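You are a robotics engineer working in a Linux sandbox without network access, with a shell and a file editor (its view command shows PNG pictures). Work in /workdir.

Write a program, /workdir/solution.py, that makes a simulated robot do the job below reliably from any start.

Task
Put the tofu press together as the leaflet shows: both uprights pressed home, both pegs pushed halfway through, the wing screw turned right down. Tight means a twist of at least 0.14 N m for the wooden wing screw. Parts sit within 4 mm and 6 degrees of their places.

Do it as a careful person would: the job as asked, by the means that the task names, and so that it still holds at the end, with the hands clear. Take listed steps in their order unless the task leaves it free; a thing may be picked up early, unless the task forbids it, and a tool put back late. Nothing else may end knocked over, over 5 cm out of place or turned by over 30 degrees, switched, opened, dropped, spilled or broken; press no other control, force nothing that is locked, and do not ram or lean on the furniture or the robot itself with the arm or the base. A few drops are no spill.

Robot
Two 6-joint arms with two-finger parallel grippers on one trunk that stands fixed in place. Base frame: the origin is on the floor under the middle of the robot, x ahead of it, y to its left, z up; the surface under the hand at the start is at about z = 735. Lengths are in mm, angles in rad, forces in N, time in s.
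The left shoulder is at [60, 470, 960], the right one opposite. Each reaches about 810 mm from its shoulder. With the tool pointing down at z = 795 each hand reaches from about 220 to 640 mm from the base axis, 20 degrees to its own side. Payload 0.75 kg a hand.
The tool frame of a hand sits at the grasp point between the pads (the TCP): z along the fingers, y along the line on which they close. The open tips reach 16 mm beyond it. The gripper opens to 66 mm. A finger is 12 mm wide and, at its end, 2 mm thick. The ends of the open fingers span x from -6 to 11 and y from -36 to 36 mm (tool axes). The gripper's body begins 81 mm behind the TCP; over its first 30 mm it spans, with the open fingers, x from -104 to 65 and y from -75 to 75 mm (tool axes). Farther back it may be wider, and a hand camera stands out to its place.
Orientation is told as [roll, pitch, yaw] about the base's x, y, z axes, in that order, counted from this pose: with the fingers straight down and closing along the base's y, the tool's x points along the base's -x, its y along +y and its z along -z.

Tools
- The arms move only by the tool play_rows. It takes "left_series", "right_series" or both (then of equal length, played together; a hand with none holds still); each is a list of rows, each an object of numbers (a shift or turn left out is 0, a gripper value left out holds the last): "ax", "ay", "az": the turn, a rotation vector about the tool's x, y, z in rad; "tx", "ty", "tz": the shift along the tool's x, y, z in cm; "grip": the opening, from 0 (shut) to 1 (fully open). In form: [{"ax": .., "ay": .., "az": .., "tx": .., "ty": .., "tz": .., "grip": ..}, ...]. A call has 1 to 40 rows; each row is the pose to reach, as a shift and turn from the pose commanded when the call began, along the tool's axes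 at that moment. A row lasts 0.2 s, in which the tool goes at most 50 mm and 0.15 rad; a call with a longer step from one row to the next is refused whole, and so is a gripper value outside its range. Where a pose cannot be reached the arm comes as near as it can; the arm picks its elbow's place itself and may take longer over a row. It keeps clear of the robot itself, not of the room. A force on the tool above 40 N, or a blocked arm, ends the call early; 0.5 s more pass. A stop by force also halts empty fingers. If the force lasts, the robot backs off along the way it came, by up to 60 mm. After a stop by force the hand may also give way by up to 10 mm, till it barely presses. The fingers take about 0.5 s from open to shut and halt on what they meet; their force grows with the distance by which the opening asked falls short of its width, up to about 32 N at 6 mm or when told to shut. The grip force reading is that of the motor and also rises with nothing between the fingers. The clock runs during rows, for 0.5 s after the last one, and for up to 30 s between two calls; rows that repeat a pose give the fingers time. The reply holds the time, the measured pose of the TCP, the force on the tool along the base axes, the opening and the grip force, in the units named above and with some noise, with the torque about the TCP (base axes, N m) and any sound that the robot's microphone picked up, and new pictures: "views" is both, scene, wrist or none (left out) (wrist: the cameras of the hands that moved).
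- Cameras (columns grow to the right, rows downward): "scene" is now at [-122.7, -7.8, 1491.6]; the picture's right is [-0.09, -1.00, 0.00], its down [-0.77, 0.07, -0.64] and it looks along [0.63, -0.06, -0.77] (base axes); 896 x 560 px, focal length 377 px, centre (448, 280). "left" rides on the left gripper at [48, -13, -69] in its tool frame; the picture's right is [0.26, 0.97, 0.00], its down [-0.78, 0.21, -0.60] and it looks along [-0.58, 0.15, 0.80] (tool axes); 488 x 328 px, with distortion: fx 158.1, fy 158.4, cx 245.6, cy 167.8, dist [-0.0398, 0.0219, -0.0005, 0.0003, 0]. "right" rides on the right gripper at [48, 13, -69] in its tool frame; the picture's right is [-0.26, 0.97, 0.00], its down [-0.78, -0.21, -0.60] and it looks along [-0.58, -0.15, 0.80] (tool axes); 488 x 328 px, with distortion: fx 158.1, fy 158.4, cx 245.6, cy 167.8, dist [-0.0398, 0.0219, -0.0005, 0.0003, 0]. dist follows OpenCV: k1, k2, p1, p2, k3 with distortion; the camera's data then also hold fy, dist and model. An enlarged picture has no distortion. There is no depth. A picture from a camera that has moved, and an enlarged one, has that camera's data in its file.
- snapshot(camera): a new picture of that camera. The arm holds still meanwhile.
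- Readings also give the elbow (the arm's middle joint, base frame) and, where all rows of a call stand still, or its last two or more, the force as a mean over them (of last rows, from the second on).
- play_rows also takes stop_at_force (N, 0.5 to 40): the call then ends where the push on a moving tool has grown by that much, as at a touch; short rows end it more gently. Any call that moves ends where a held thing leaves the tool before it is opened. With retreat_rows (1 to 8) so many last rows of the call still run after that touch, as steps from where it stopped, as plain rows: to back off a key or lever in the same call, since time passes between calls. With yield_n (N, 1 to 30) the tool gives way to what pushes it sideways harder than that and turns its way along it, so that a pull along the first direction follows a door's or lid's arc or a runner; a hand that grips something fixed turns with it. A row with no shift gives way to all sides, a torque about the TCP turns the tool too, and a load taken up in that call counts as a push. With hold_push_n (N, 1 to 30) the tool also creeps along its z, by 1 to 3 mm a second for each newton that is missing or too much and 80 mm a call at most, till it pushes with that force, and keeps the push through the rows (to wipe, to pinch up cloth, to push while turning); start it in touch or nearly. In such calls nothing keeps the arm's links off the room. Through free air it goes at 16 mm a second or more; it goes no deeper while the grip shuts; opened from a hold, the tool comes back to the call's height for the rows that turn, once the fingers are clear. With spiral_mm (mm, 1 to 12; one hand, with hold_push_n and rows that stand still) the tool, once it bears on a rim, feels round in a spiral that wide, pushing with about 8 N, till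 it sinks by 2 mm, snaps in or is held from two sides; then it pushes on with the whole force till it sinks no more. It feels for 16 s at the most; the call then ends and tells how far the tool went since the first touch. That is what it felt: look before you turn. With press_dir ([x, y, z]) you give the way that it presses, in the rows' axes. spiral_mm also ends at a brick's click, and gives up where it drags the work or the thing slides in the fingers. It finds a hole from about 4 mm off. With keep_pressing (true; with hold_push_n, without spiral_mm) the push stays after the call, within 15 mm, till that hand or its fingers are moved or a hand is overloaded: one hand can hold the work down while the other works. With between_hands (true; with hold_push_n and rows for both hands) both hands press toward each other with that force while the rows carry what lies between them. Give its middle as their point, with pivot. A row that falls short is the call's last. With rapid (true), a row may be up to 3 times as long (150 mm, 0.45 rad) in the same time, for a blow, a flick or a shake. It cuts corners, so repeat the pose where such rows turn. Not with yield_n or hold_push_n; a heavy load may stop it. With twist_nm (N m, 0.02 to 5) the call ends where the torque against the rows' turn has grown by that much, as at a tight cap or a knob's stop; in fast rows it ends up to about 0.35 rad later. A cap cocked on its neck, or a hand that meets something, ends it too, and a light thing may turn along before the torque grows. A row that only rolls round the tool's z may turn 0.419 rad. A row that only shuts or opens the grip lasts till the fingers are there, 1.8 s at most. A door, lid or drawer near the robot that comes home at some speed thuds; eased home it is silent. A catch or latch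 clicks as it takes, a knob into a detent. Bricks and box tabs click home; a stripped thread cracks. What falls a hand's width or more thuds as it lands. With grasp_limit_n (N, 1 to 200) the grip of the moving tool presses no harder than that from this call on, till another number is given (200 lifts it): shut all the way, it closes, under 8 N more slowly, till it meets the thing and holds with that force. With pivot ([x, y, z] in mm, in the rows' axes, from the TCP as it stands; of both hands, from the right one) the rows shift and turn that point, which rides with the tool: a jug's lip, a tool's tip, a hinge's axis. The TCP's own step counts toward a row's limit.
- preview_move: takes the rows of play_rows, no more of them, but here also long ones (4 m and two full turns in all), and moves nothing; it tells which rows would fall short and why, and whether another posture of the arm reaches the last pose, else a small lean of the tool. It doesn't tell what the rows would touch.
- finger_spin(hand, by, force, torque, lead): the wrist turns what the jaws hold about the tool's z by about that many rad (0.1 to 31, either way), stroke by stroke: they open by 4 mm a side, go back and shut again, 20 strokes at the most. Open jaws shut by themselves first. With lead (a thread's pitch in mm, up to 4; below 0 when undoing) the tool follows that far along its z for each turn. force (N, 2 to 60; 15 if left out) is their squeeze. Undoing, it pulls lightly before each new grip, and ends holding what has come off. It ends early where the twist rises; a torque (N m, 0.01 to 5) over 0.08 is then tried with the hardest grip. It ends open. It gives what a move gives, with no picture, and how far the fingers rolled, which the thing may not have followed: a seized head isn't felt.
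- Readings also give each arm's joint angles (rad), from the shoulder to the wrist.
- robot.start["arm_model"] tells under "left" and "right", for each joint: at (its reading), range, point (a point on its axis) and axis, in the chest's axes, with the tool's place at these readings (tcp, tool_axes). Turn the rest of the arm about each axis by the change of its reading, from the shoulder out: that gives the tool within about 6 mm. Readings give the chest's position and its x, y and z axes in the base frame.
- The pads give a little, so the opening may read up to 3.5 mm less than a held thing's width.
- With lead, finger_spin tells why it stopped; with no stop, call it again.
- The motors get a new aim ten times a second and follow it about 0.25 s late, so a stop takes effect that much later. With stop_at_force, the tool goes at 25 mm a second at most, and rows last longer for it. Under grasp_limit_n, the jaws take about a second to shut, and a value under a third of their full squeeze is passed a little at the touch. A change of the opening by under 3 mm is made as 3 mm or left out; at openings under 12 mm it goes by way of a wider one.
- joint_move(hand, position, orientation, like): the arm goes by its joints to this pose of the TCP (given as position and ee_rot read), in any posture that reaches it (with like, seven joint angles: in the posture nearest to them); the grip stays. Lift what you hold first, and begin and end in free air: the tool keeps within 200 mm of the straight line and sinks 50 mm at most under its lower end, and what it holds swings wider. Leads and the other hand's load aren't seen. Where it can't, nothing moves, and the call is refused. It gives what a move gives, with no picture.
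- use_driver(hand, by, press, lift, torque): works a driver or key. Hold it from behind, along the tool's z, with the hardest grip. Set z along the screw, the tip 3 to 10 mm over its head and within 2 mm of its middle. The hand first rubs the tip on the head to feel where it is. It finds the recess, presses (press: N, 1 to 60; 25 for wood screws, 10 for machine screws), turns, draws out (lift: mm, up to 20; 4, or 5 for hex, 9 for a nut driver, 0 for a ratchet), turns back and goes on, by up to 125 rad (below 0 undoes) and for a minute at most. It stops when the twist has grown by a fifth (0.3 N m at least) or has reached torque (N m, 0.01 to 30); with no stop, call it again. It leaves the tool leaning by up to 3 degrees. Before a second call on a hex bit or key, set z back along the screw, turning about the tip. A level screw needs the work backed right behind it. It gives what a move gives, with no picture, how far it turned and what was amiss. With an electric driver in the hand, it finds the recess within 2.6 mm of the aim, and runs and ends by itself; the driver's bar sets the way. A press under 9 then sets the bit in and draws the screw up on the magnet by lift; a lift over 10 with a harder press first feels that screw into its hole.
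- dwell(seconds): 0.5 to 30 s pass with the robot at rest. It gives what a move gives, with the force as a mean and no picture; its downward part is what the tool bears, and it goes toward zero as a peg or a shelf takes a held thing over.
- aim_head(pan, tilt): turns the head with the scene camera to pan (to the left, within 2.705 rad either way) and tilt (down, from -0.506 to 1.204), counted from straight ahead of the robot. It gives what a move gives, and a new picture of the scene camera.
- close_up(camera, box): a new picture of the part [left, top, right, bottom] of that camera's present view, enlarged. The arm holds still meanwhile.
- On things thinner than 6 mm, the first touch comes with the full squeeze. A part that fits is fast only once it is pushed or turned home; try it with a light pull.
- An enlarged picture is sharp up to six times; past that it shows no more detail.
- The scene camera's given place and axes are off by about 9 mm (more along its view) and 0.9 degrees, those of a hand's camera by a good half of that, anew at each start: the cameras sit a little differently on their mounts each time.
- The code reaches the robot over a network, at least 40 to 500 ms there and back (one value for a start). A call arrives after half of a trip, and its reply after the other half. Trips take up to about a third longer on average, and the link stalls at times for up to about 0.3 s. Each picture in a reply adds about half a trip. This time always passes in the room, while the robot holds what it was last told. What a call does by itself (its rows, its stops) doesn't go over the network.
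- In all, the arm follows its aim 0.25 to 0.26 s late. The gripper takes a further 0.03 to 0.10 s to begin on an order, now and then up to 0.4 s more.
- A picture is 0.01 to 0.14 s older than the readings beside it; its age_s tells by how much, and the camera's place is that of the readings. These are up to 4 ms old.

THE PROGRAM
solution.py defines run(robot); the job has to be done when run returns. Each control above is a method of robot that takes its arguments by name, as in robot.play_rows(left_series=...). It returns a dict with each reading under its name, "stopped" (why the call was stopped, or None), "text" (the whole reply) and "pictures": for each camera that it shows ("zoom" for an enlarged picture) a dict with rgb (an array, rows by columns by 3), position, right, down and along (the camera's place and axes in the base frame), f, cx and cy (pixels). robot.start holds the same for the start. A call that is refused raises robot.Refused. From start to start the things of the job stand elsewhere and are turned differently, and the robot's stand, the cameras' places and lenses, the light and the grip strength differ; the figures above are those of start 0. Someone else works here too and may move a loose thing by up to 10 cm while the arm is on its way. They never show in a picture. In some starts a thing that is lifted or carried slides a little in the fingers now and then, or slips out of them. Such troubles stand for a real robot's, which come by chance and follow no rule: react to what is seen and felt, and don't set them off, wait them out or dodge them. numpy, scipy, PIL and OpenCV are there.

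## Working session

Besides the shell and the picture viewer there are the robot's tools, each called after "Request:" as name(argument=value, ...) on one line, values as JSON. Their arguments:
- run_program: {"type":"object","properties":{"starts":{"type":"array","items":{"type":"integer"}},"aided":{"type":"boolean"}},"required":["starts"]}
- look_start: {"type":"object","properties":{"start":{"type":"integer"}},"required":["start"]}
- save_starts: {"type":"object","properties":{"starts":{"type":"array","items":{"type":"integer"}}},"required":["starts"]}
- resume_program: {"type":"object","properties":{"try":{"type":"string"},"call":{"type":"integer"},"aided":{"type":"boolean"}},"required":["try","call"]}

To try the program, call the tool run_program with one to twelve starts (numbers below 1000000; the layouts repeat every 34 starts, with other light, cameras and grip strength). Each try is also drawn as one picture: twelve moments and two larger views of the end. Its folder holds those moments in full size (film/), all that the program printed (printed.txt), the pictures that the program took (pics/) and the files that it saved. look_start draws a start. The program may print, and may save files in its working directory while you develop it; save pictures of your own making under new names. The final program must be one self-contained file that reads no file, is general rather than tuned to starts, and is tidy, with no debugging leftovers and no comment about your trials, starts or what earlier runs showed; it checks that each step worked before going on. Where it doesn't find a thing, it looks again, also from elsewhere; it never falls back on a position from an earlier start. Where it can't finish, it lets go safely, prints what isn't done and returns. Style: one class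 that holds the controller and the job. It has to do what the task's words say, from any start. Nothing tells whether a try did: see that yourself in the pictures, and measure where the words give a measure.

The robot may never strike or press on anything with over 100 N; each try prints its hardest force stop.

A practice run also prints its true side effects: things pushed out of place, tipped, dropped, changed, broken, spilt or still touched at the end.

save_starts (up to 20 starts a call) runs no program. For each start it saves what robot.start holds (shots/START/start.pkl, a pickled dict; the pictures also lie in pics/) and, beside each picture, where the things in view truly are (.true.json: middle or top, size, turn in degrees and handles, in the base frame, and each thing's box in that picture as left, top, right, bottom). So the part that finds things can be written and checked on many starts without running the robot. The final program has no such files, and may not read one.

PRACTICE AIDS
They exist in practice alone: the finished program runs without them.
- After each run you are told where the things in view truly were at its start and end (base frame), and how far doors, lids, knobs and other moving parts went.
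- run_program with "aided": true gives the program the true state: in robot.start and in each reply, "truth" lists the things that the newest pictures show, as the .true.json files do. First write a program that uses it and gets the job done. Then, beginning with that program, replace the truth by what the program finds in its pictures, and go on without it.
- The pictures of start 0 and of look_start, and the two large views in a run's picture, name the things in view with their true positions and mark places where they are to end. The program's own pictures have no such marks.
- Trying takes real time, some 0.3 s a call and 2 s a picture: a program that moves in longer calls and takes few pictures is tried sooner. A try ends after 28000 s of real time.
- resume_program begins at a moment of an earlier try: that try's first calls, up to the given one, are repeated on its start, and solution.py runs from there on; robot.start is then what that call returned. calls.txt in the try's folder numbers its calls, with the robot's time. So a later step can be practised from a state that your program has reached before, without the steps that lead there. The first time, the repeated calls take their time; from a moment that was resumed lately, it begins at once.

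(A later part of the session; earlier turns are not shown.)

```bash
cd /workdir; cat src/d_vision.py src/e_arm.py src/f_plan.py src/g_find.py
```

```text
# ---------------------------------------------------------------- fitting shapes to pictures
# Cameras and things are frames: a pose relative to a parent frame, with a prior belief.

CONTRASTS = np.array([[1 / 3, 1 / 3, 1 / 3], [1.7, -1.7, 0], [0.6, 0.6, -1.2]], np.float32)


def frame(local, parent=None, shape=None, name=""):
    return Record(local=np.array(local, float), parent=parent, shape=shape, name=name)


def world(node):
    return node.local if node.parent is None else world(node.parent) @ node.local


def attach(node, parent):
    """Gives a frame another parent and leaves it where it is."""
    node.local = world(node) if parent is None else inverse(world(parent)) @ world(node)
    node.parent = parent


def among(node, nodes):
    return any(node is other for other in nodes)


def sliding(shift, angle=None):
    """The covariance of a pose that may have slid and turned on a level top."""
    return np.diag(np.r_[shift, shift, 0.02 * shift, np.array([0.01, 0.01, 1]) * (angle or 0.4 * shift) * DEG] ** 2)


def swinging(part, shift, angle):
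    """The covariance of a held part that may have slid between the pads, or swung about them."""
    lever = np.eye(6)
    lever[:3, 3:] = -cross_matrix(part.local[:3, 3] - PAD)
    return lever @ np.diag(np.r_[shift, 0.7, shift, np.array([1.5, angle, 1.5]) * DEG] ** 2) @ lever.T


def lineage(node):
    return [] if node is None else [node] + lineage(node.parent)


def camera_pose(picture):
    axes = np.array([picture["right"], picture["down"], picture["along"]], float).T
    return pose(picture["position"], Rotation.from_matrix(axes).as_matrix())


def new_view(picture, eye):
    """A picture, also as lightness and two colour contrasts, with the frame of its camera."""
    rgb = np.asarray(picture["rgb"])[..., :3]
    smooth = cv2.GaussianBlur(rgb.astype(np.float32), (0, 0), 0.8)
    return Record(rgb=rgb, smooth=smooth, image=cv2.transform(np.log(smooth + 25), CONTRASTS), eye=eye,
                  f=float(picture["f"]), centre=np.array([picture["cx"], picture["cy"]], float) - 0.5,
                  size=np.array(rgb.shape[1::-1]), slopes={})


def project(view, points, eye=None):
    local = carry(inverse(world(view.eye) if eye is None else eye), points)
    depth = np.maximum(local[..., 2], 1.0)
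    return view.centre + view.f * local[..., :2] / depth[..., None], local[..., 2]


def ray_to_level(view, pixels, level):
    eye = world(view.eye)
    pixels = np.asarray(pixels, float)
    rays = np.concatenate([(pixels - view.centre) / view.f, np.ones(pixels.shape[:-1] + (1,))], -1)
    rays = rays @ eye[:3, :3].T
    return eye[:3, 3] + rays * ((level - eye[2, 3]) / rays[..., 2:])


def solids_of(nodes):
    """All solids of these frames as arrays in the base frame."""
    rows = [(world(n) @ place, half, round_, id(n)) for n in nodes
            for place, half, round_ in n.shape.solids]
    places = np.array([r[0] for r in rows]).reshape(-1, 4, 4)
    return Record(axes=places[:, :3, :3], centre=places[:, :3, 3],
                  half=np.array([r[1] for r in rows]).reshape(-1, 3),
                  round=np.array([r[2] for r in rows], bool), owner=np.array([r[3] for r in rows]))


def hidden(points, eye, solids, grow):
    """Which points are behind one of the solids, each grown by its margin."""
    out = np.zeros(len(points), bool)
    if not len(points) or not len(solids.half):
        return out
    rays = eye - points
    spans = np.linalg.norm(rays, axis=1)
    rays = rays / spans[:, None]
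    half = np.maximum(solids.half + np.reshape(grow, (-1, 1)), 0.01)
    offset = eye - solids.centre
    miss = (offset ** 2).sum(1) - (rays @ offset.T) ** 2
    i, k = np.nonzero(miss < (half ** 2).sum(1))
    start = np.einsum("nij,ni->nj", solids.axes[k], points[i] - solids.centre[k])
    way = np.einsum("nij,ni->nj", solids.axes[k], rays[i])
    way = np.where(np.abs(way) < 1e-9, 1e-9, way)
    one, two = (-half[k] - start) / way, (half[k] - start) / way
    enter, leave = np.minimum(one, two).max(1), np.maximum(one, two).min(1)
    a, b = (way[:, :2] ** 2).sum(1), (way[:, :2] * start[:, :2]).sum(1)
    root = b * b - a * ((start[:, :2] ** 2).sum(1) - half[k, 0] ** 2)
    chord = np.sqrt(np.maximum(root, 0))
    enter = np.where(solids.round[k], np.maximum(enter, (-b - chord) / a), enter)
    leave = np.where(solids.round[k], np.minimum(leave, (-b + chord) / a), leave)
    out[i[(leave > enter + 1e-6) & (leave > 1.0) & (enter < spans[i] - 5)]] = True
    return out


def outline_of(shape, eye):
    """The edge points that face a camera at eye (shape's axes): points, tangents, weights, outward."""
    e = shape.edges
    axis, tangent, first, second = e[:, :3], e[:, 3:6], e[:, 6:9], e[:, 9:12]
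    radius, weight, side = e[:, 12], e[:, 13], e[:, 14]
    ray = unit(eye - axis)
    facing = np.c_[(ray * first).sum(1), (ray * second).sum(1)]
    across = unit(np.cross(tangent, ray))
    middle = unit(first + second)
    across *= np.where(side != 0, side, np.sign((across * middle).sum(1)))[:, None]
    crease = (facing.min(1) > 0) & (side == 0)
    rounded = crease & (radius > 0)
    keep = ((facing.max(1) > 0.08) | (side != 0)) & (np.abs((ray * tangent).sum(1)) < 0.95)
    keep &= ~(rounded & (facing.min(1) < 0.15))
    points = axis + radius[:, None] * np.where(crease[:, None], middle, across)
    weight = weight * np.where(rounded, 0.15 / np.maximum(radius, 1.0) ** 2, 1.0)
    index = np.nonzero(keep)[0]
    return Record(points=points[keep], tangent=tangent[keep], weight=weight[keep],
                  outward=across[keep], rim=~crease[keep], index=index)


def visible_edges(view, node, solids, margin=1.0):
    place, eye = world(node), world(view.eye)[:3, 3]
    o = outline_of(node.shape, carry(inverse(place), eye))
    points = carry(place, o.points)
    pixels, depth = project(view, points)
    keep = (depth > 15) & (pixels > 4).all(1) & (pixels < view.size - 5).all(1)
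    keep[keep] = ~hidden(points[keep], eye, solids, np.where(solids.owner == id(node), -0.9, margin))
    along = unit(project(view, points[keep] + 0.5 * o.tangent[keep] @ place[:3, :3].T)[0] - pixels[keep])
    normal = np.c_[along[:, 1], -along[:, 0]]
    outward = project(view, points[keep] + 0.5 * o.outward[keep] @ place[:3, :3].T)[0] - pixels[keep]
    normal *= np.where((normal * outward).sum(1) < 0, -1, 1)[:, None]
    return Record(view=view, node=node, local=o.points[keep], pixels=pixels[keep], normal=normal,
                  weight=o.weight[keep], scale=view.f / depth[keep], rim=o.rim[keep],
                  index=o.index[keep])


def sample(image, pixels):
    pixels = np.asarray(pixels, np.float32)
    flat = pixels.reshape(-1, 2)
    count = len(flat)
    flat = np.vstack([flat, np.zeros((-count % 512, 2), np.float32)]).reshape(-1, 512, 2)
    if not count:
        return np.zeros(pixels.shape[:-1] + image.shape[2:], np.float32)
    out = cv2.remap(image, flat, None, cv2.INTER_LINEAR, borderMode=cv2.BORDER_REPLICATE)
    return out.reshape((-1,) + image.shape[2:])[:count].reshape(pixels.shape[:-1] + image.shape[2:])


def find_edges(edges, reach):
    """Looks across each edge sample, reach mm either way, for the likeliest step in the picture."""
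    window = np.clip(reach * edges.scale, 2.0, 40)
    steps = np.arange(-int(window.max()) - 5, int(window.max()) + 6)
    line = edges.pixels[:, None] + steps[None, :, None] * edges.normal[:, None]
    along = (edges.normal[:, ::-1] * [1, -1])[:, None] * np.clip(0.7 * edges.scale, 0.8, 2)[:, None, None]
    profile = sum(sample(edges.view.smooth, line + k * along) for k in (-1, 0, 1)) / 3
    tones = np.log(profile + 25) @ CONTRASTS.T
    slope = np.linalg.norm(tones[:, 2:] - tones[:, :-2], axis=2)[:, 2:-2] / 2
    before, here, after = slope[:, :-2], slope[:, 1:-1], slope[:, 2:]
    steps = steps[4:-4]
    peak = (here >= before) & (here > after) & (here > 0.018) & (np.abs(steps) <= window[:, None] + 0.5)
    merit = peak * here / (here + 0.06) * np.exp(-(steps / window[:, None]) ** 2)
    best = merit.argmax(1)
    i = np.arange(len(best))
    near = profile[i[:, None], best[:, None] + 4 + np.arange(-3, 4)]
    change = np.diff(near, axis=1) @ CONTRASTS.T
    change = np.maximum((change * change[:, 2:4].sum(1, keepdims=True)).sum(2), 0) ** 2 + 1e-9
    edges.offset = steps[best] + change @ np.arange(-2.5, 3) / change.sum(1)
    edges.strength = np.where(merit[i, best] > 0, here[i, best] / (here[i, best] + 0.04), 0.0)
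    edges.target = edges.pixels + edges.offset[:, None] * edges.normal


def edge_rows(edges, free):
    """How far each sample lies from its match, and how that changes with each free frame."""
    eye = world(edges.view.eye)
    points = carry(world(edges.node), edges.local)
    pixels, depth = project(edges.view, points)
    miss = ((edges.target - pixels) * edges.normal).sum(1)
    lean = ((pixels - edges.view.centre) * edges.normal).sum(1)
    slope = (np.c_[edges.view.f * edges.normal, -lean] / depth[:, None]) @ eye[:3, :3].T
    rows = np.zeros((len(miss), 6 * len(free)))
    for k, node in enumerate(free):
        sign = among(node, lineage(edges.node)) - among(node, lineage(edges.view.eye))
        if sign:
            outer = np.eye(3) if node.parent is None else world(node.parent)[:3, :3]
            lever = np.cross(points - world(node)[:3, 3], slope)
            rows[:, 6 * k:6 * k + 6] = sign * np.c_[slope @ outer, lever @ outer]
    return miss, rows


def fit(views, things, blockers, beliefs, reaches=(4, 2.5, 1.5, 1.0)):
    """Moves the frames in beliefs, (frame, expected pose, information), till the edges of the
    things lie on those in the pictures. Tells the covariance and how well each thing matches."""
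    free = [b[0] for b in beliefs]
    groups, normal = [], np.eye(6 * len(free))
    for reach in reaches:
        solids = solids_of(blockers)
        groups = [visible_edges(v, t, solids, 1.0 + 0.3 * reach) for v in views for t in things]
        groups = [g for g in groups if len(g.pixels)]
        for g in groups:
            find_edges(g, reach)
        for tight in (0.5, 0.35, 0.25):
            normal, pull = np.zeros((6 * len(free),) * 2), np.zeros(6 * len(free))
            for k, (node, expected, information) in enumerate(beliefs):
                part = slice(6 * k, 6 * k + 6)
                normal[part, part] += information
                pull[part] += information @ gap(node.local, expected)
            for g in groups:
                miss, rows = edge_rows(g, free)
                width = np.maximum(tight * reach * g.scale, 0.5)
                noise = 0.5 ** 2 + (0.35 * g.scale) ** 2 + 0.3 * width ** 2
                weight = g.weight * g.strength / (1 + (miss / width) ** 2) ** 1.5 / noise * 0.5
                normal += rows.T @ (rows * weight[:, None])
                pull += rows.T @ (miss * weight)
                g.miss = miss
            if free:
                step = np.linalg.solve(normal, pull)
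                for k, node in enumerate(free):
                    node.local = nudge(node.local, step[6 * k:6 * k + 6])
    matched, seen = {}, {}
    for g in groups:
        good = (g.strength > 0) * np.exp(-(g.miss / np.maximum(0.9 * g.scale, 1.2)) ** 2)
        matched[id(g.node)] = matched.get(id(g.node), 0) + (good * g.weight).sum()
        seen[id(g.node)] = seen.get(id(g.node), 0) + g.weight.sum()
    return Record(covariance=np.linalg.inv(normal), groups=groups,
                  matched=lambda *nodes: sum(matched.get(id(n), 0) for n in nodes),
                  share=lambda *nodes: (sum(matched.get(id(n), 0) for n in nodes)
                                        / max(sum(seen.get(id(n), 0) for n in nodes), 8)))


def slope_maps(view, blur):
    """The strength of the picture's edges by direction, smeared over so many pixels."""
    if blur not in view.slopes:
        dx, dy = (cv2.Sobel(view.image, cv2.CV_32F, *d, scale=1 / 8) for d in ((1, 0), (0, 1)))
        xx, yy, xy = (dx * dx).sum(2), (dy * dy).sum(2), (dx * dy).sum(2)
        size = np.sqrt(xx + yy)
        heading = 0.5 * np.arctan2(2 * xy, xx - yy)
        size = np.clip((size - 0.015) / 0.06, 0, 1)
        disc = cv2.getStructuringElement(cv2.MORPH_ELLIPSE, (2 * (blur // 2) + 1,) * 2)
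        maps = []
        for k in range(8):
            layer = size * np.maximum(np.cos(2 * (heading - k * np.pi / 8)), 0) ** 3
            layer = cv2.dilate(cv2.blur(layer.astype(np.float32), (3, 3)), disc)
            maps.append(cv2.GaussianBlur(layer, (0, 0), 0.5 * blur))
        view.slopes[blur] = np.array(maps)
    return view.slopes[blur]


def edge_score(view, blur, pixels, normal):
    """The edge strength under samples at these pixels (any leading axes), none outside the picture."""
    maps = slope_maps(view, blur)
    layer = np.round(np.arctan2(normal[..., 1], normal[..., 0]) * 8 / np.pi).astype(int) % 8
    u, v = np.round(pixels[..., 0]).astype(int), np.round(pixels[..., 1]).astype(int)
    inside = (u >= 0) & (v >= 0) & (u < view.size[0]) & (v < view.size[1])
    return maps[layer, v.clip(0, view.size[1] - 1), u.clip(0, view.size[0] - 1)] * inside


def search(views, things, blockers, node, covariance, tries=1500):
    """Moves one frame to where the things' edges match best, within the given spread."""
    solids = solids_of(blockers)
    groups = [visible_edges(v, t, solids, 2.0) for v in views for t in things]
    stride = 1 + sum(len(g.pixels) for g in groups) // 450
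    chance = np.random.default_rng(0)
    root = np.linalg.cholesky(covariance + 1e-10 * np.eye(6))
    start, origin = node.local.copy(), world(node)[:3, 3]
    outer = np.eye(3) if node.parent is None else world(node.parent)[:3, :3]
    pool = np.zeros((1, 6))
    for width, blur in ((1.0, 7), (0.4, 5), (0.2, 3), (0.1, 3)):
        draws = pool[chance.integers(len(pool), size=tries)] + width * chance.standard_normal((tries, 6))
        draws[:len(pool)] = pool
        steps = draws @ root.T
        turns, shifts = turn(steps[:, 3:] @ outer.T), steps[:, :3] @ outer.T
        score, total = np.zeros(tries), 1e-6
        for g in groups:
            sign = among(node, lineage(g.node)) - among(node, lineage(g.view.eye))
            if not sign or not len(g.pixels):
                continue
            points = carry(world(g.node), g.local[::stride]) - origin
            if sign > 0:
                points = points @ turns.transpose(0, 2, 1) + shifts[:, None]
            else:
                points = (points - shifts[:, None]) @ turns
            pixels = project(g.view, points + origin)[0]
            score += edge_score(g.view, blur, pixels, g.normal[::stride]) @ g.weight[::stride]
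            total += g.weight[::stride].sum()
        score = score / total - 0.004 * (draws ** 2).sum(1)
        pool = draws[np.argsort(-score)[:12]]
    node.local = nudge(start, root @ pool[0])


# ---------------------------------------------------------------- arm geometry

TOOL_DOWN = np.diag([-1.0, 1.0, -1.0])


def read_pose(reply, side):
    axes = Rotation.from_euler("xyz", reply[side + "_ee_rot"]).as_matrix() @ TOOL_DOWN
    return pose(reply[side + "_position"], axes)


def about(axis, angle):
    """Turns about a main axis by an array of angles."""
    c, s = np.cos(angle), np.sin(angle)
    out = np.zeros(np.shape(angle) + (3, 3))
    i, j = (axis + 1) % 3, (axis + 2) % 3
    out[..., axis, axis] = 1
    out[..., i, i], out[..., j, j], out[..., j, i], out[..., i, j] = c, c, s, -s
    return out


def arm_geometry(model, chest):
    """Link lengths, limits and joint senses of one arm from the robot's own description."""
    used = [0, 1, 3, 4, 5, 6]
    points, at = np.array(model["point"], float)[used], np.array(model["at"])[used]
    sense = float(np.sign(model["axis"][0][2]))
    upper = (about(2, sense * at[0]) @ about(1, at[1])).T @ (points[2] - points[1])
    return Record(shoulder=points[1] + np.round(chest), sense=sense, upper=upper * [1, 0, 1],
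                  fore=length(points[4] - points[2]), hand=length(model["tcp"] - points[4]),
                  limits=np.array(model["range"], float)[used])


def forward(arm, q):
    """The tool pose and each joint's axis and point; q may be an array of postures."""
    q = np.asarray(q, float)
    axes, place = np.broadcast_to(np.eye(3), q.shape[:-1] + (3, 3)), arm.shoulder + 0 * q[..., :3]
    links = (0 * Z, arm.upper, arm.fore * Z, 0 * Z, 0 * Z, arm.hand * Z)
    spins, points = [], []
    for j, axis in enumerate((2, 1, 1, 2, 1, 2)):
        sense = arm.sense if axis == 2 else 1.0
        spins.append(sense * axes[..., axis])
        points.append(place)
        axes = axes @ about(axis, sense * q[..., j])
        place = place + axes @ links[j]
    tool = np.zeros(q.shape[:-1] + (4, 4))
    tool[..., :3, :3], tool[..., :3, 3], tool[..., 3, 3] = axes, place, 1
    return tool, np.stack(spins, -2), np.stack(points, -2)


def jacobian(arm, q):
    tool, spins, points = forward(arm, q)
    return np.c_[np.cross(spins, tool[:3, 3] - points), spins].T


def backward(arm, tool, flip=False):
    """The joint angles for a tool pose (or an array of them) and the reach that is left, in mm."""
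    axes = tool[..., :3, :3]
    wrist = tool[..., :3, 3] - arm.hand * axes[..., 2] - arm.shoulder
    upper, lean = length(arm.upper), np.arctan2(arm.upper[0], arm.upper[2])
    far = np.linalg.norm(wrist, axis=-1)
    bend = np.arccos(np.clip((far ** 2 - upper ** 2 - arm.fore ** 2) / (2 * upper * arm.fore), -1, 1))
    waist = np.arctan2(wrist[..., 1], wrist[..., 0])
    lift = (np.arctan2(np.hypot(wrist[..., 0], wrist[..., 1]), wrist[..., 2]) - lean
            - np.arctan2(arm.fore * np.sin(bend), upper + arm.fore * np.cos(bend)))
    m = np.swapaxes(about(2, waist) @ about(1, lift + bend + lean), -1, -2) @ axes
    sign = -1.0 if flip else 1.0
    roll = np.arctan2(sign * m[..., 1, 2], sign * m[..., 0, 2])
    spin = np.arctan2(sign * m[..., 2, 1], -sign * m[..., 2, 0])
    pitch = sign * np.arccos(np.clip(m[..., 2, 2], -1, 1))
    q = np.stack([arm.sense * waist, lift, bend + lean, arm.sense * roll, pitch, arm.sense * spin], -1)
    return q, upper + arm.fore - far



# ---------------------------------------------------------------- room to move, and ways to hold

def clearance(points, radii, solids, cap=30.0):
    """How far balls at points (any leading axes) stay from the solids, up to cap."""
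    flat = np.asarray(points, np.float32).reshape(-1, 3)
    radii = np.broadcast_to(radii, np.shape(points)[:-1]).reshape(-1)
    out = np.full(len(flat), cap, np.float32)
    if not len(flat):
        return out.reshape(np.shape(points)[:-1])
    x, y, z = np.ascontiguousarray(flat.T)
    room = radii + np.float32(cap)
    bounds = np.einsum("nij,nj->ni", np.abs(solids.axes), solids.half)
    low, high = flat.min(0) - room.max(), flat.max(0) + room.max()
    for k in np.nonzero(((solids.centre + bounds > low) & (solids.centre - bounds < high)).all(1))[0]:
        centre, bound = solids.centre[k].astype(np.float32), bounds[k].astype(np.float32)
        near = np.nonzero(np.abs(z - centre[2]) - room < bound[2])[0]
        near = near[np.abs(y[near] - centre[1]) - room[near] < bound[1]]
        near = near[np.abs(x[near] - centre[0]) - room[near] < bound[0]]
        local = (flat[near] - centre) @ solids.axes[k]
        over = np.abs(local) - solids.half[k]
        if solids.round[k]:
            over[:, 0], over[:, 1] = np.hypot(local[:, 0], local[:, 1]) - solids.half[k, 0], -1e3
        distance = np.linalg.norm(np.maximum(over, 0), axis=1) + np.minimum(over.max(1), 0)
        out[near] = np.minimum(out[near], distance - radii[near])
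    return out.reshape(np.shape(points)[:-1])


def carry_all(poses, points):
    return points @ np.swapaxes(poses[..., :3, :3], -1, -2) + poses[..., None, :3, 3]


def hand_room(tools, openings, solids, cap=8.0):
    """The least clearance of the hand at each of these tool poses, with its opening there."""
    shut = hand_shape(0).balls
    spacing = np.outer(np.sign(shut[:, 1]) * (shut[:, 2] > -80), Y) / 2
    balls = shut[:, :3] + np.asarray(openings, float)[..., None, None] * spacing
    return clearance(carry_all(tools, balls), shut[:, 3], solids, cap).min(-1)


def backed(tools, distance):
    """Tool poses drawn back along their own fingers."""
    return tools @ pose(-distance * Z)


def round_pinches(levels, width, cost):
    return [((0, 0, z), turn(a * Z) @ X, width, cost(z)) for z in levels for a in np.arange(12) * np.pi / 12]


def new_kind(name, shape, pinches, rests, twins=2):
    """A kind of part. A pinch is the middle between the pads, the line on which they close, the
    width and a cost; a rest is a turn in which it may lie; twins counts its like turns about z."""
    tools, widths, plays, costs = [], [], [], []
    for point, axis, width, cost, *play in pinches:
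        start = Z if abs(axis[2]) < 0.5 else X
        for y in (np.array(axis), -np.array(axis)):
            for z in turn(np.arange(36)[:, None] * np.pi / 18 * y) @ start:
                axes = np.c_[np.cross(y, z), y, z]
                tools.append(pose(point - axes @ PAD, axes))
                widths.append(width)
                plays.append(min(play[0] if play else 16.0, FULL_OPENING - width))
                costs.append(cost)
    tools, widths, plays, costs = (np.array(v, float) for v in (tools, widths, plays, costs))
    solids = solids_of([frame(pose(), shape=shape)])
    way_in = np.stack([backed(tools, d) for d in (0, 12, 25)], 1)
    keep = ((hand_room(way_in, (widths + plays)[:, None], solids).min(1) > 0.4)
            & (hand_room(tools, widths + 1.5, solids) > -0.2))
    return Record(name=name, shape=shape, rests=[turn(np.array(r, float) * DEG) if np.ndim(r) == 1 else r
                                                 for r in rests],
                  grasps=tools[keep], widths=widths[keep], openings=(widths + plays)[keep], costs=costs[keep],
                  twins=np.array([pose(axes=turn(2 * np.pi * k / twins * Z)) for k in range(twins)]))


def tilted(rolls, tilts):
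    """Rests of a part that is first rolled about its z and then tipped over, in degrees."""
    return [turn(t * DEG * Y) @ turn(r * DEG * Z) for r in rolls for t in tilts]


def kinds_of_part():
    long_pinches = [((0, y, z), X, 10, abs(y) / 60 + (z < 20)) for y in (-48, -25, 0, 25, 48) for z in (21, -21)]
    long_pinches += [((0, 76 * k, z), X, 10, 1.8) for k in (-1, 1) for z in (20, -14)]
    long_pinches += [((x, 77.7 * k, 27), Y, 14.6, 5.0, 4.0) for k in (-1, 1) for x in (-4, 4)]
    short_pinches = [((0, y, z), X, 10, abs(y) / 50 + (z > 0)) for y in (-32, -16, 0, 16, 32) for z in (-18, 18)]
    short_pinches += [((0, y, -23), X, 10, 0.7 + abs(y) / 50) for y in (-58, -28, -14, 0, 14, 28, 58)]
    short_pinches += [((x, 62.8 * k, 22), Y, 14.3, 6.0, 4.0) for k in (-1, 1) for x in (-4, 4)]
    plate_pinches = round_pinches([9, 13], 21.6, lambda z: (z - 9) / 5)
    plate_pinches += [((x, y, -14), Z, 9.7, 3) for x, y in ((32, 0), (-32, 0), (0, 47), (0, -47))]
    upright_pinches = [((0, 0, z), axis, width, abs(z + 5) / 50) for z in (-38, -22, -6, 10)
                       for axis, width in ((X, 32), (Y, 26))]
    upright_pinches += [((0, 0, z), axis, width, z / 60) for z in (38, 60) for axis, width in ((X, 24), (Y, 18))]
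    beam_pinches = [((0, y, 2 * (axis is X)), axis, width, abs(y) / 30) for y in (-75, -50, -25, 0, 25, 50, 75)
                    for axis, width in ((X, 44), (Z, 24))]
    screw_pinches = [((0, y, 27), X, 15, abs(y) / 20) for y in (-15, 0, 15)] + [((0, 0, 27), Y, 54, 1.5)]
    screw_pinches += round_pinches([4.3], 28, lambda z: 1.0) + round_pinches([-12], 18.2, lambda z: 0.5)
    side_rests = [(0, 0, 0), (0, 90, 0), (180, 0, 0)]
    return Record(
        long=new_kind("long side", side_shape(85, 66, NOTCH_Y, 3, (-45, -15, 15, 45), (9, -13)),
                      long_pinches, side_rests),
        short=new_kind("short side", side_shape(70, 60, GROOVE_X, -1, (-30, -10, 10, 30), (-6, 16)),
                       short_pinches, side_rests),
        plate=new_kind("plate", plate_shape(), plate_pinches, [(0, 0, 0)] + tilted([0], [138]) + tilted([90], [149])),
        block=new_kind("block", block_shape(), round_pinches([-14, 0, 15], 44, lambda z: abs(z) / 40),
                       tilted([0], [0, 90, 180]), 24),
        upright=new_kind("upright", upright_shape(), upright_pinches,
                         tilted([90], [0, 78, 90, 102]) + tilted([0], [78, 90, 102])),
        beam=new_kind("beam", beam_shape(), beam_pinches, [(0, 0, 0), (0, 90, 0)]),
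        peg=new_kind("peg", peg_shape(), round_pinches([-30, -9, 9, 30], 8, lambda z: 0), tilted([0], [90]), 24),
        screw=new_kind("wing screw", screw_shape(), screw_pinches,
                       tilted([0], [88, 103]) + tilted([-25, 25], [115]) + tilted([-60, 60, 90], [125])
                       + tilted([0], [180]), 24))


# ---------------------------------------------------------------- finding loose things

def silhouette(view, nodes, grow=0):
    mask = np.zeros(view.rgb.shape[:2], np.uint8)
    for node in nodes:
        for hull in node.shape.hulls:
            pixels, depth = project(view, carry(world(node), hull))
            if depth.min() > 20:
                outline = cv2.convexHull(np.round(pixels * 8).astype(np.int32))
                cv2.fillConvexPoly(mask, outline, 1, shift=3)
    if grow:
        mask = cv2.dilate(mask, np.ones((2 * grow + 1,) * 2, np.uint8))
    return mask > 0


def sweep(view, shape, turns, places, wood, known):
    """Scores a shape in each turn at each place: edges under its outline, wood inside it and none
    just outside. Where known things are seen, nothing counts either way."""
    eye, middle = world(view.eye)[:3, 3], places.mean(0)
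    pixel = length(eye - middle) / view.f
    sign = np.where(known, 0, 2 * wood - 1).astype(np.float32)
    scores = np.zeros((len(turns), len(places)))
    for k, axes in enumerate(turns):
        node = frame(pose(middle, axes), shape=shape)
        e = visible_edges(Record(**{**vars(view), "size": view.size + 4000, "centre": view.centre + 2000}),
                          node, solids_of([node]))
        chosen = np.nonzero(e.weight >= 0.3 * np.median(e.weight))[0]
        chosen = chosen[::1 + len(chosen) // 70]
        pixels = project(view, places[:, None] + e.local[chosen] @ axes.T)[0]
        normal, rim = e.normal[chosen], e.rim[chosen]
        step = normal[rim] * max(3.0 / pixel, 2.0)
        inside, outside = sample(sign, pixels[:, rim] - step), sample(sign, pixels[:, rim] + step)
        body = shape.skin[::1 + len(shape.skin) // 30] * 0.85
        filling = sample(sign, project(view, places[:, None] + body @ axes.T)[0])
        scores[k] = (edge_score(view, 3, pixels, normal).mean(1) + 0.4 * (inside - outside).mean(1)
                     + 0.6 * filling.mean(1))
    return scores


def overlap(view, node, wood, known):
    """How well a thing's silhouette and the wood around it agree, from 0 to 1."""
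    own = silhouette(view, [node])
    around = silhouette(view, [node], max(3, int(0.16 * np.sqrt(own.sum())))) & ~known
    is_wood = wood > 0.5
    agreed = (own & around & is_wood).sum()
    return agreed / max((around & (own | is_wood)).sum(), 0.45 * own.sum(), 1)
```

```bash
cd /workdir; cat harness.py; cat v.py offplan.py; cat x4.py x5.py
```

```text
import pickle,os,time,sys,traceback
np.set_printoptions(precision=2,suppress=True,linewidth=200)
_d=open('/workdir/dev.py').read();exec(_d[_d.index('def draw'):])
U=np.array([1,1,1,57.3,57.3,57.3])
class Counted:
    def __init__(s,r,n=0): s.r=r;s.n=n;s.start=r.start;s.Refused=r.Refused;s.t=0
    def __getattr__(s,k):
        f=getattr(s.r,k)
        def g(**a):
            o=f(**a);s.n+=1;s.t=o.get('time_s',s.t);s.last=o
            if o.get('stopped'): print('   STOPPED',s.n,k,o['stopped'])
            return o
        return g
class Dev(TofuPress):
    quiet=False
    def look(s,arms,parts,points,**k):
        nodes=[a.tool for a in arms]+[p for p in parts if not any(a.held is p for a in arms)]+[a.held for a in arms if a.held];b0=s.base.local.copy();t0=time.time();before=[n.local.copy() for n in nodes]
        r=super().look(arms,parts,points,**k)
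        th=[s.base,s.board]+[p for p in s.parts if p.step or any(p is n for n in nodes)]
        os.makedirs('looks',exist_ok=True)
        tile([draw(v,th,s.blockers(),560/v.size[1]) for v in r.views],len(r.views),f'looks/{s.robot.n:04d}.jpg')
        sz=lambda g:f'{length(g[:3]):.1f}mm/{length(g[3:])/DEG:.1f}'
        print(f'  look {s.robot.n} base {r.share(s.base):.2f} {sz(gap(b0,s.base.local))}',*[f"| {n.name or 'tool'} {sz(gap(b,n.local))}"+(f' {r.share(n):.2f}' if n.name else '') for n,b in zip(nodes,before)],f'({time.time()-t0:.1f}s)')
        return r
    def follow(s,arm,postures,*a,**k):
        q0=arm.q.copy();b=arm.bias.copy();r=super().follow(arm,postures,*a,**k)
        s.log.append((arm.side,q0,np.array(postures),arm.q.copy(),arm.aim.copy(),b,a,k));return r
    def take(s,reply):
        r=super().take(reply)
        if hasattr(s,'log2'): s.log2.append([(a.q.copy(),a.aim.copy(),a.force,a.torque) for a in s.arms])
        t=reply.get('text','')
        for l in t.split('\n'):
            if any(w in l.lower() for w in('sound','click','thud','crack','heard','microphone')): print('   SOUND',s.robot.n if hasattr(s.robot,'n') else 0,l)
        return r
    def slide(s,arm,target,pace=8.0,free=True):
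        super().slide(arm,target,pace,free)
        if getattr(s,'cur',None) and arm.held and hasattr(arm.held,'home') and not free:
            m=s.misfit(arm.held,s.cur);s.trace.append(f'{m.out:.1f}/{m.aside:.1f}')
    def feed(s,arm,part,step,*a,**k):
        s.cur=step;m=s.misfit(part,step);s.trace=[f'{m.out:.1f}/{m.aside:.1f}']
        try: return super().feed(arm,part,step,*a,**k)
        finally: s.cur=None;print('  feed',s.robot.n,*s.trace,'F',arm.force)
    def plan_pick(s,part,step):
        t=time.time();o=super().plan_pick(part,step);k=part.kind;g=k.grasps[o.index]
        print(f'  plan {part.name} {o.arm.side} cost {o.cost:.1f} direct {o.direct} w{k.widths[o.index]} pad {carry(g,PAD)} tilt {np.arccos(-(world(part)@g)[2,2])/DEG:.0f} ({time.time()-t:.1f}s)');return o
    def plan_meeting(s,giver,part,step):
        t=time.time();o=super().plan_meeting(giver,part,step);k=part.kind;g=k.grasps[o.index]
        print(f'  meet cost {o.cost:.1f} w{k.widths[o.index]} pad {carry(g,PAD)} at {o.place[:3,3]} ({time.time()-t:.1f}s)');return o
    def rep(s,step):
        m=s.misfit(step.part,step);print(f'  {step.name}: out {m.out:.1f} lag {m.lag:.1f} aside {m.aside:.1f} askew {m.askew/DEG:.1f} at {world(step.part)[:3,3]}')
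    def save(s,name=''):
        d={k:v for k,v in vars(s).items() if k!='robot'}
        pickle.dump((s.robot.n,d),open(f'ck_{s.robot.n}.pkl','wb'));print(f'== checkpoint {s.robot.n} {name} t={s.robot.t} real={time.time()-T0:.0f}')
    def show(s,name,views,things=None):
        tile([draw(v,things or [s.base,s.board]+s.parts,s.blockers()) for v in views],2,name+'.jpg')
def begin(robot,ck=None):
    global T0;T0=time.time()
    if ck is None:
        c=Dev(Counted(robot));c.log=[];return c
    n,d=pickle.load(open('/workdir/runs/'+ck,'rb'));c=Dev.__new__(Dev);vars(c).update(d);c.robot=Counted(robot,n)
    c.sounds=[];fresh=kinds_of_part()
    for k,v in vars(c.kinds).items(): vars(v).update(vars(getattr(fresh,k)))
    for p in c.parts: p.shape=p.kind.shape
    c.base.shape=base_shape();c.board.shape=board_shape()
    old=c.steps;c.steps=[];c.lay_out_steps()
    for a,b in zip(old,c.steps):
        b.part=a.part
        b.snapped=getattr(a,'snapped',False)
        if a.part: a.part.step=b;a.part.home=pose(b.home[:3,3],a.part.home[:3,:3])
    return c
import sys,cv2,numpy as np,glob
run=glob.glob('/workdir/runs/'+sys.argv[1]+'*')[0];ims=[]
for a in sys.argv[2:]:
    f=f'{run}/looks/{int(a):04d}.jpg' if a.isdigit() else glob.glob(f'{run}/{a}*')[0];i=cv2.imread(f);s=min(1,1600/i.shape[1]);ims.append(cv2.resize(i,None,fx=s,fy=s,interpolation=cv2.INTER_AREA))
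w=max(i.shape[1] for i in ims);cv2.imwrite('/workdir/m.png',np.vstack([cv2.copyMakeBorder(i,0,2,0,w-i.shape[1],0) for i in ims]))
exec(open('/workdir/dev.py').read())
def truth(s):
    th=[]
    for c in ['scene','left','right']:
        for t in json.load(open(f'/workdir/shots/{s}/pics/000_{c}.true.json'))['things']:
            if not any(u['name']==t['name'] and u['centre']==t['centre'] for u in th): th.append(t)
    return th
_K=kinds_of_part();kinds_of_part=lambda:_K
def setup(s):
    st=pickle.load(open(f'/workdir/shots/{s}/start.pkl','rb'));c=TofuPress(Record(start=st));th=truth(s)
    b=[t for t in th if t['name']=='long mould side'];B=[max(t['centre'][0] for t in b)-85,b[0]['centre'][1]-300,771]
    c.base=frame(pose(B),shape=base_shape());c.board=frame(pose(),c.base,board_shape());c.table=frame(pose(),c.base,table_shape());k=c.kinds
    stowed = [(k.long, pose((x, 300, 9))) for x in (30, 85)]+[(k.short, pose((x, 300, 6), turn(np.pi*X))) for x in (-30, -85)]+[(k.peg, pose((-155, y, -10), turn(np.pi / 2 * Y))) for y in (-200, -255)]
    c.parts=[c.new_part(a,c.base.local@p) for a,p in stowed]
    N={'press upright':k.upright,'pressing plate':k.plate,'pressure block':k.block,'press beam':k.beam,'wooden wing screw':k.screw}
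    for t in th:
        if t['name'] in N:
            R=turn((t['yaw']+90)*DEG*Z)
            if t['tilt']: R=R@turn(t['tilt']*DEG*Y)
            if t['name']=='press upright' and t['tilt']: R=turn(t['yaw']*DEG*Z)@turn(t['tilt']*DEG*Y)@turn(np.pi/2*Z)
            c.parts.append(c.new_part(N[t['name']],pose(t['centre'],R)))
    for a in c.arms: a.q=backward(a,c.rest_pose(a))[0];c.pose_arm(a)
    c.lay_out_steps();return c,B
if __name__=='__main__':
  for s in map(int,sys.argv[1:]):
    c,B=setup(s);t0=time.time();o=f'{s} {B[:2]}'
    for st in c.steps:
        ps=[p for p in c.parts if p.kind is st.kind and not p.step]
        if not ps: o+=' ?';continue
        plans=[(c.plan_pick(p,st),p) for p in ps];pl,p=min(plans,key=lambda a:a[0].cost)
        k=p.kind;g=k.grasps[pl.index];v=c.values(p,st)[pl.arm.side][pl.index]
        tilt=np.arccos(-(world(p)@g)[2,2])/DEG
        o+=f" | {st.name[:9]} {pl.arm.side[0]}{pl.cost:.0f} w{k.widths[pl.index]:.0f} t{tilt:.0f}"+('L' if abs(pl.lean[1,2])>.01 else '')
        if not pl.direct:
            l0=p.local;p.local=inverse(g);p.parent=pl.arm.tool;p.width=k.widths[pl.index];p.opening=k.openings[pl.index]
            try:
                m=c.plan_meeting(pl.arm,p,st);o+=f" H{m.cost:.0f} w{k.widths[m.index]:.0f}"+('' if np.isfinite(c.values(p,st)[c.other(pl.arm).side][m.index]) else ' BRIDGE')
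            except Trouble: o+=' NOMEET'
            p.parent=None
        p.local=c.goal(st);p.home=st.home;p.step=st;st.part=p
    print(o,round(time.time()-t0),flush=True)
def run(robot):
    c=begin(robot,'021_start18/ck_883.pkl');st=c.steps[11];part=st.part;c.log2=[];arm=c.arms[1]
    def rep(arm):
        w=world(part);b=c.base.local;m=c.misfit(part,st);print(f'   {c.robot.n} t {c.robot.t} out {m.out:.1f} heading {np.arctan2(w[1,0],w[0,0])/DEG:.1f} base',b[:2,3],f'{np.arctan2(b[1,0],b[0,0])/DEG:.1f}',arm.force,arm.torque,f'gap {arm.opening}')
    def see(arm,s=4):
        c.rethread(st,0,s)
        c.base.doubt=c.base.doubt+sliding(1.5,3);c.look([arm],[part],c.outline(part));rep(arm)
    def go(a,**k):
        print('go',a,k,c.stroke(arm,st,a*DEG,0,**k));rep(arm)
    def heading():
        w=world(part);return np.arctan2(w[1,0],w[0,0])/DEG
    c.rethread(st,0,2);go(20);end=-14
    for tw in (0.1,0.14,0.18,0.22,0.3):
        if heading()-end<15:
            c.let_go(arm);see(arm,20)
            p=c.take_wing(st,1.6);print(p.arm.side,part.width,p.angle/DEG);c.rethread(st,0,2);c.save();rep(arm);end=heading()-p.angle/DEG
        go(min(heading()-end,60),twist_nm=tw);see(arm)
        c.grip(arm,part.width+9);see(arm,15);c.grip(arm,0)
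        if abs(c.base.local[1,0])>.1: break
    c.let_go(arm);see(arm,30)
    import resource;print(resource.getrusage(0).ru_maxrss/1000,'MB')
def run(robot):
    print('start',time.time())
    c=begin(robot);c.prepare();c.save('prepared')
    for p in c.parts[6:]: print(p.name,p.local[:3,3],f'{p.merit:.2f}')
    print('end',time.time(),time.process_time(),os.cpu_count())
```

```bash
cd /workdir; cat x1.py x2.py x3.py; ls runs; cat runs/021_start18/printed.txt | cut -c1-220 | head -90; cat runs/024_start18/printed.txt | cut -c1-220 | head -60
```

```text
def run(robot):
    c=begin(robot)
    c.prepare();c.save('prepared');c.show('found',c.survey())
    print('base',c.base.local[:3,3],turn_of(c.base.local[:3,:3])*57.3)
    for p in c.parts: print(p.name,p.local[:3,3],p.local[:3,2],getattr(p,'merit',0))
    for a in c.arms: print(a.side,a.eye.local[:3,3],a.error[:6]*57.3,a.error[6:9])
    st=c.steps[0];arm,part=c.fetch(st);c.save('fetched');print(arm.opening)
    put=c.plan_put(arm,part,st);print(put.cost,put.last)
    at=lambda out:c.goal(st,out)@put.twin@inverse(part.local)
    pts=c.in_kit([(50,-85,0),(50,85,0),(50,0,70)])
    c.travel(arm,c.posture(arm,at(28)));c.look([arm],[],pts)
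    c.settle(arm,at(14));c.look([arm],[],pts);c.save('hover')
def run(robot):
    c=begin(robot,'011_start18/ck_57.pkl');st=c.steps[0];arm=c.arms[0];part=arm.held;put=c.plan_put(arm,part,st)
    at=lambda out,d=np.zeros(3):shifted(c.goal(st,out),d)@put.twin@inverse(part.local)
    pts=c.in_kit([(x,y,0) for x in(0,85) for y in(-110,0,110)]+[(50,0,70)])
    ends=np.array([(0,-85,-33),(0,85,-33)])
    def rep(t):
        e=carry(world(part),ends)-carry(c.goal(st)@put.twin,ends);print(f'{t:8s}',c.robot.n,e.ravel(),arm.force,((arm.q-arm.aim)*1e3).round());return e[:,2].mean()
    c.look([arm],[],pts);c.settle(arm,at(9),.5);out=9
    for i in range(12):
        c.slide(arm,at(max(out-3.5,-2)),4,free=False);out=rep('feed')
        if out<1.2: break
    q0=arm.q.copy();a0=arm.aim.copy();J=jacobian(arm,q0);K=np.array([43,265,227,10.4,37,10.4])*1e3;L=[]
    for W in([0,0,-5,0,0,0],[0,0,-10,0,0,0],[0,0,-10,0,0,200],[0,0,-10,0,0,-200],[0,4,-10,0,0,0],[0,-4,-10,0,0,0],[0,0,-10,200,0,0],[0,0,-10,-200,0,0],[0,0,-10,0,80,0],[0,0,-10,0,-80,0],[0,0,-18,0,0,0],[0,0,-3,0,0,0]):
        c.play(arm,[a0+J.T@W/K]*4,6);c.take(c.robot.dwell(seconds=1));print(W,end=' ');rep('');L.append((arm.q.copy(),arm.aim.copy(),arm.force,arm.torque,W))
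        if W[2]==-18 or W[2]==-3: arm.doubt[9:,9:]+=c.LOCAL_DOUBT*4;c.look([arm],[],pts)
    pickle.dump(L,open('log.pkl','wb'))
def run(robot):
    c=begin(robot,'017_start18/ck_617.pkl');c.log2=[]
    c.push_through(c.steps[10]);c.rep(c.steps[10]);c.save('peg')
    for st in c.steps[11:]:
        print('##',st.name);c.sounds=[]
        try: arm=c.fetch(st)
        except Trouble as t:
            print(t)
            for a in c.arms: c.withdraw(a)
            arm=c.fetch(st)
        c.save('fetched');c.put(arm,st);c.rep(st);c.save('put')
002_start1
004_start0
005_start0
006_start0
007_start15
007_start18
007_start3
008_start1
008_start18
009_start1
010_start1
011_start18
012_start18
013_start18
014_start18
015_start18
016_start18
017_start18
018_start18
019_start18
020_start18
021_start18
022_start10
022_start12
022_start4
022_start7
023_start18
024_start18
025_start34
025_start35
025_start36
025_start37
025_start38
025_start39
025_start40
025_start41
025_start42
025_start43
025_start44
025_start45
  look 851 base 0.92 0.1mm/0.0 | tool 0.3mm/0.2 | wing screw 0.9mm/1.1 0.83 (3.1s)
0 right w54.0 angle 83 tilt 41
   854 out 3.2 heading -109.1 base [489.63 -34.67] 0.1 beam 859.0 [9.9 7.2 0. ] [-0.28  0.17  0.16] tz -0.08 gap 52.9
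== checkpoint 854  t=1732.2 real=32
   855 out 2.1 heading 169.6 base [489.63 -34.67] 0.1 beam 859.0 [ -9.1 -14.3   1.3] [-0.04 -0.21  0.24] tz -0.18 gap 52.9
  look 857 base 1.00 0.2mm/0.0 | tool 0.7mm/0.1 | beam 0.3mm/0.2 0.86 | wing screw 1.3mm/0.8 0.80 (4.4s)
   857 out 2.6 heading 169.7 base [489.78 -34.61] 0.1 beam 858.8 [ -9.1 -14.3   1.3] [-0.04 -0.21  0.24] tz -0.18 gap 52.9
  look 865 base 0.94 0.1mm/0.0 | tool 0.3mm/0.1 | wing screw 1.2mm/1.4 0.85 (2.5s)
1 right w15.0 angle 92 tilt 40
   867 out 2.1 heading 170.1 base [489.83 -34.64] 0.0 beam 858.8 [-2.9 -3.3 -0.5] [ 0.12 -0.12 -0.11] tz 0.02 gap 12.9
== checkpoint 867  t=1762.6 real=95
   868 out 0.5 heading 79.0 base [489.83 -34.64] 0.0 beam 858.8 [ -9.6 -14.8   0.7] [ 0.14 -0.15  0.2 ] tz -0.05 gap 12.9
  look 870 base 1.00 0.1mm/0.0 | tool 0.6mm/0.1 | beam 0.3mm/0.0 0.84 | wing screw 2.0mm/2.0 0.72 (4.0s)
   870 out -1.2 heading 77.9 base [489.81 -34.53] 0.0 beam 858.7 [ -9.6 -14.8   0.7] [ 0.14 -0.15  0.2 ] tz -0.05 gap 12.9
  look 878 base 0.94 0.1mm/0.0 | tool 0.7mm/0.1 | wing screw 1.8mm/1.7 0.76 (3.0s)
2 right w54.0 angle 92 tilt 40
   883 out 0.3 heading 79.1 base [489.88 -34.62] 0.0 beam 858.7 [-4.4 -3.4  0.6] [ 0.14 -0.16 -0.17] tz 0.04 gap 52.9
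== checkpoint 883  t=1801.0 real=157
   884 out -2.8 heading -12.0 base [489.88 -34.62] 0.0 beam 858.7 [-11.6 -17.5   2. ] [ 0.18 -0.15  0.28] tz -0.08 gap 53.1
  look 886 base 0.99 1.4mm/0.9 | tool 0.3mm/0.1 | beam 0.3mm/0.2 0.94 | wing screw 0.3mm/0.2 0.74 (4.7s)
   886 out -3.1 heading -11.9 base [488.87 -33.7 ] -0.9 beam 858.8 [-11.6 -17.5   2. ] [ 0.18 -0.15  0.28] tz -0.08 gap 53.1
  look 894 base 0.87 0.1mm/0.0 | tool 0.4mm/0.2 | wing screw 1.4mm/0.8 0.51 (3.4s)
Traceback (most recent call last):
  File "solution.py", line 1910, in run
    p=c.take_wing(st,1.6);arm=p.arm;print(k,arm.side,f'w{part.width} angle {p.angle/DEG:.0f} tilt {np.arccos(-arm.tool.local[2,2])/DEG:.0f}');rep(arm);c.save()
  File "solution.py", line 1806, in take_wing
    self.close_on(arm, part, index, looks=1)
    ~~~~~~~~~~~~~^^^^^^^^^^^^^^^^^^^^^^^^^^^
  File "solution.py", line 1583, in close_on
    raise Trouble(f"the fingers missed the {kind.name}")
<run_path>.Trouble: the fingers missed the wing screw
go 20 {} False
   884 t 1805.6 out -0.0 heading 59.4 base [489.88 -34.62] 0.0 [10.1  8.5 -2.4] [0.   0.18 0.07] gap 52.9
go 60 {'twist_nm': 0.1} False
   885 t 1811.8 out -0.8 heading 2.5 base [489.88 -34.62] 0.0 [ -6.9 -12.    1.1] [0.11 0.   0.82] gap 54.1
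  look 887 base 0.99 2.2mm/1.7 | tool 0.6mm/0.3 | wing screw 0.1mm/0.4 0.71 (4.7s)
   887 t 1811.8 out -0.7 heading 0.4 base [487.79 -33.8 ] -1.7 [ -6.9 -12.    1.1] [0.11 0.   0.82] gap 54.1
  look 890 base 0.99 0.1mm/0.0 | tool 0.2mm/0.0 | wing screw 0.1mm/0.8 0.75 (3.8s)
   890 t 1815.1 out -0.8 heading -0.4 base [487.69 -33.86] -1.7 [-2.7 -2.6  2.4] [-0.22  0.01 -0.09] gap 63.1
  look 897 base 0.99 0.1mm/0.0 | tool 0.1mm/0.1 | wing screw 0.4mm/13.3 0.84 (3.1s)
   897 t 1825.8 out -0.3 heading 12.9 base [487.7  -33.73] -1.7 [ 9.  14.8 -1.4] [-0.13  0.13 -0.18] gap 66.0
  look 901 base 0.99 0.3mm/0.0 | tool 0.8mm/0.2 | wing screw 0.1mm/0.3 0.79 (2.6s)
right 15.0 91.67324722093171
== checkpoint 906  t=1847.4 real=100
   906 t 1847.4 out -0.4 heading 13.1 base [487.9 -33.9] -1.7 [ 4.   2.9 -0.4] [ 0.   -0.04 -0.03] gap 12.9
   STOPPED 907 play_rows stopped in row 7 (right hand): the torque grew by the amount asked; the commanded pose is now the measured one
go 60 {'twist_nm': 0.14} True
   907 t 1850.7 out -0.6 heading 0.4 base [487.9 -33.9] -1.7 [-8.5 -6.   0.7] [0.15 0.   0.41] gap 14.7
  look 909 base 0.99 3.4mm/4.5 | tool 0.4mm/0.2 | wing screw 0.4mm/5.8 0.54 (3.7s)
   909 t 1850.7 out -1.0 heading 1.7 base [484.58 -34.64] -6.2 [-8.5 -6.   0.7] [0.15 0.   0.41] gap 14.7
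  look 912 base 0.99 0.2mm/0.0 | tool 0.4mm/0.1 | wing screw 0.6mm/6.6 0.83 (3.5s)
   912 t 1853.8 out -0.4 heading 8.2 base [484.42 -34.68] -6.2 [-3.4 -3.  -0.1] [0.02 0.15 0.06] gap 24.6
  look 919 base 0.87 0.2mm/0.1 | tool 0.4mm/0.1 | wing screw 0.1mm/0.3 0.84 (3.5s)
   919 t 1863.7 out -0.4 heading 7.8 base [484.45 -34.47] -6.3 [10.3  6.  -1.1] [ 0.1  -0.02 -0.06] gap 35.7
230.228 MB
```

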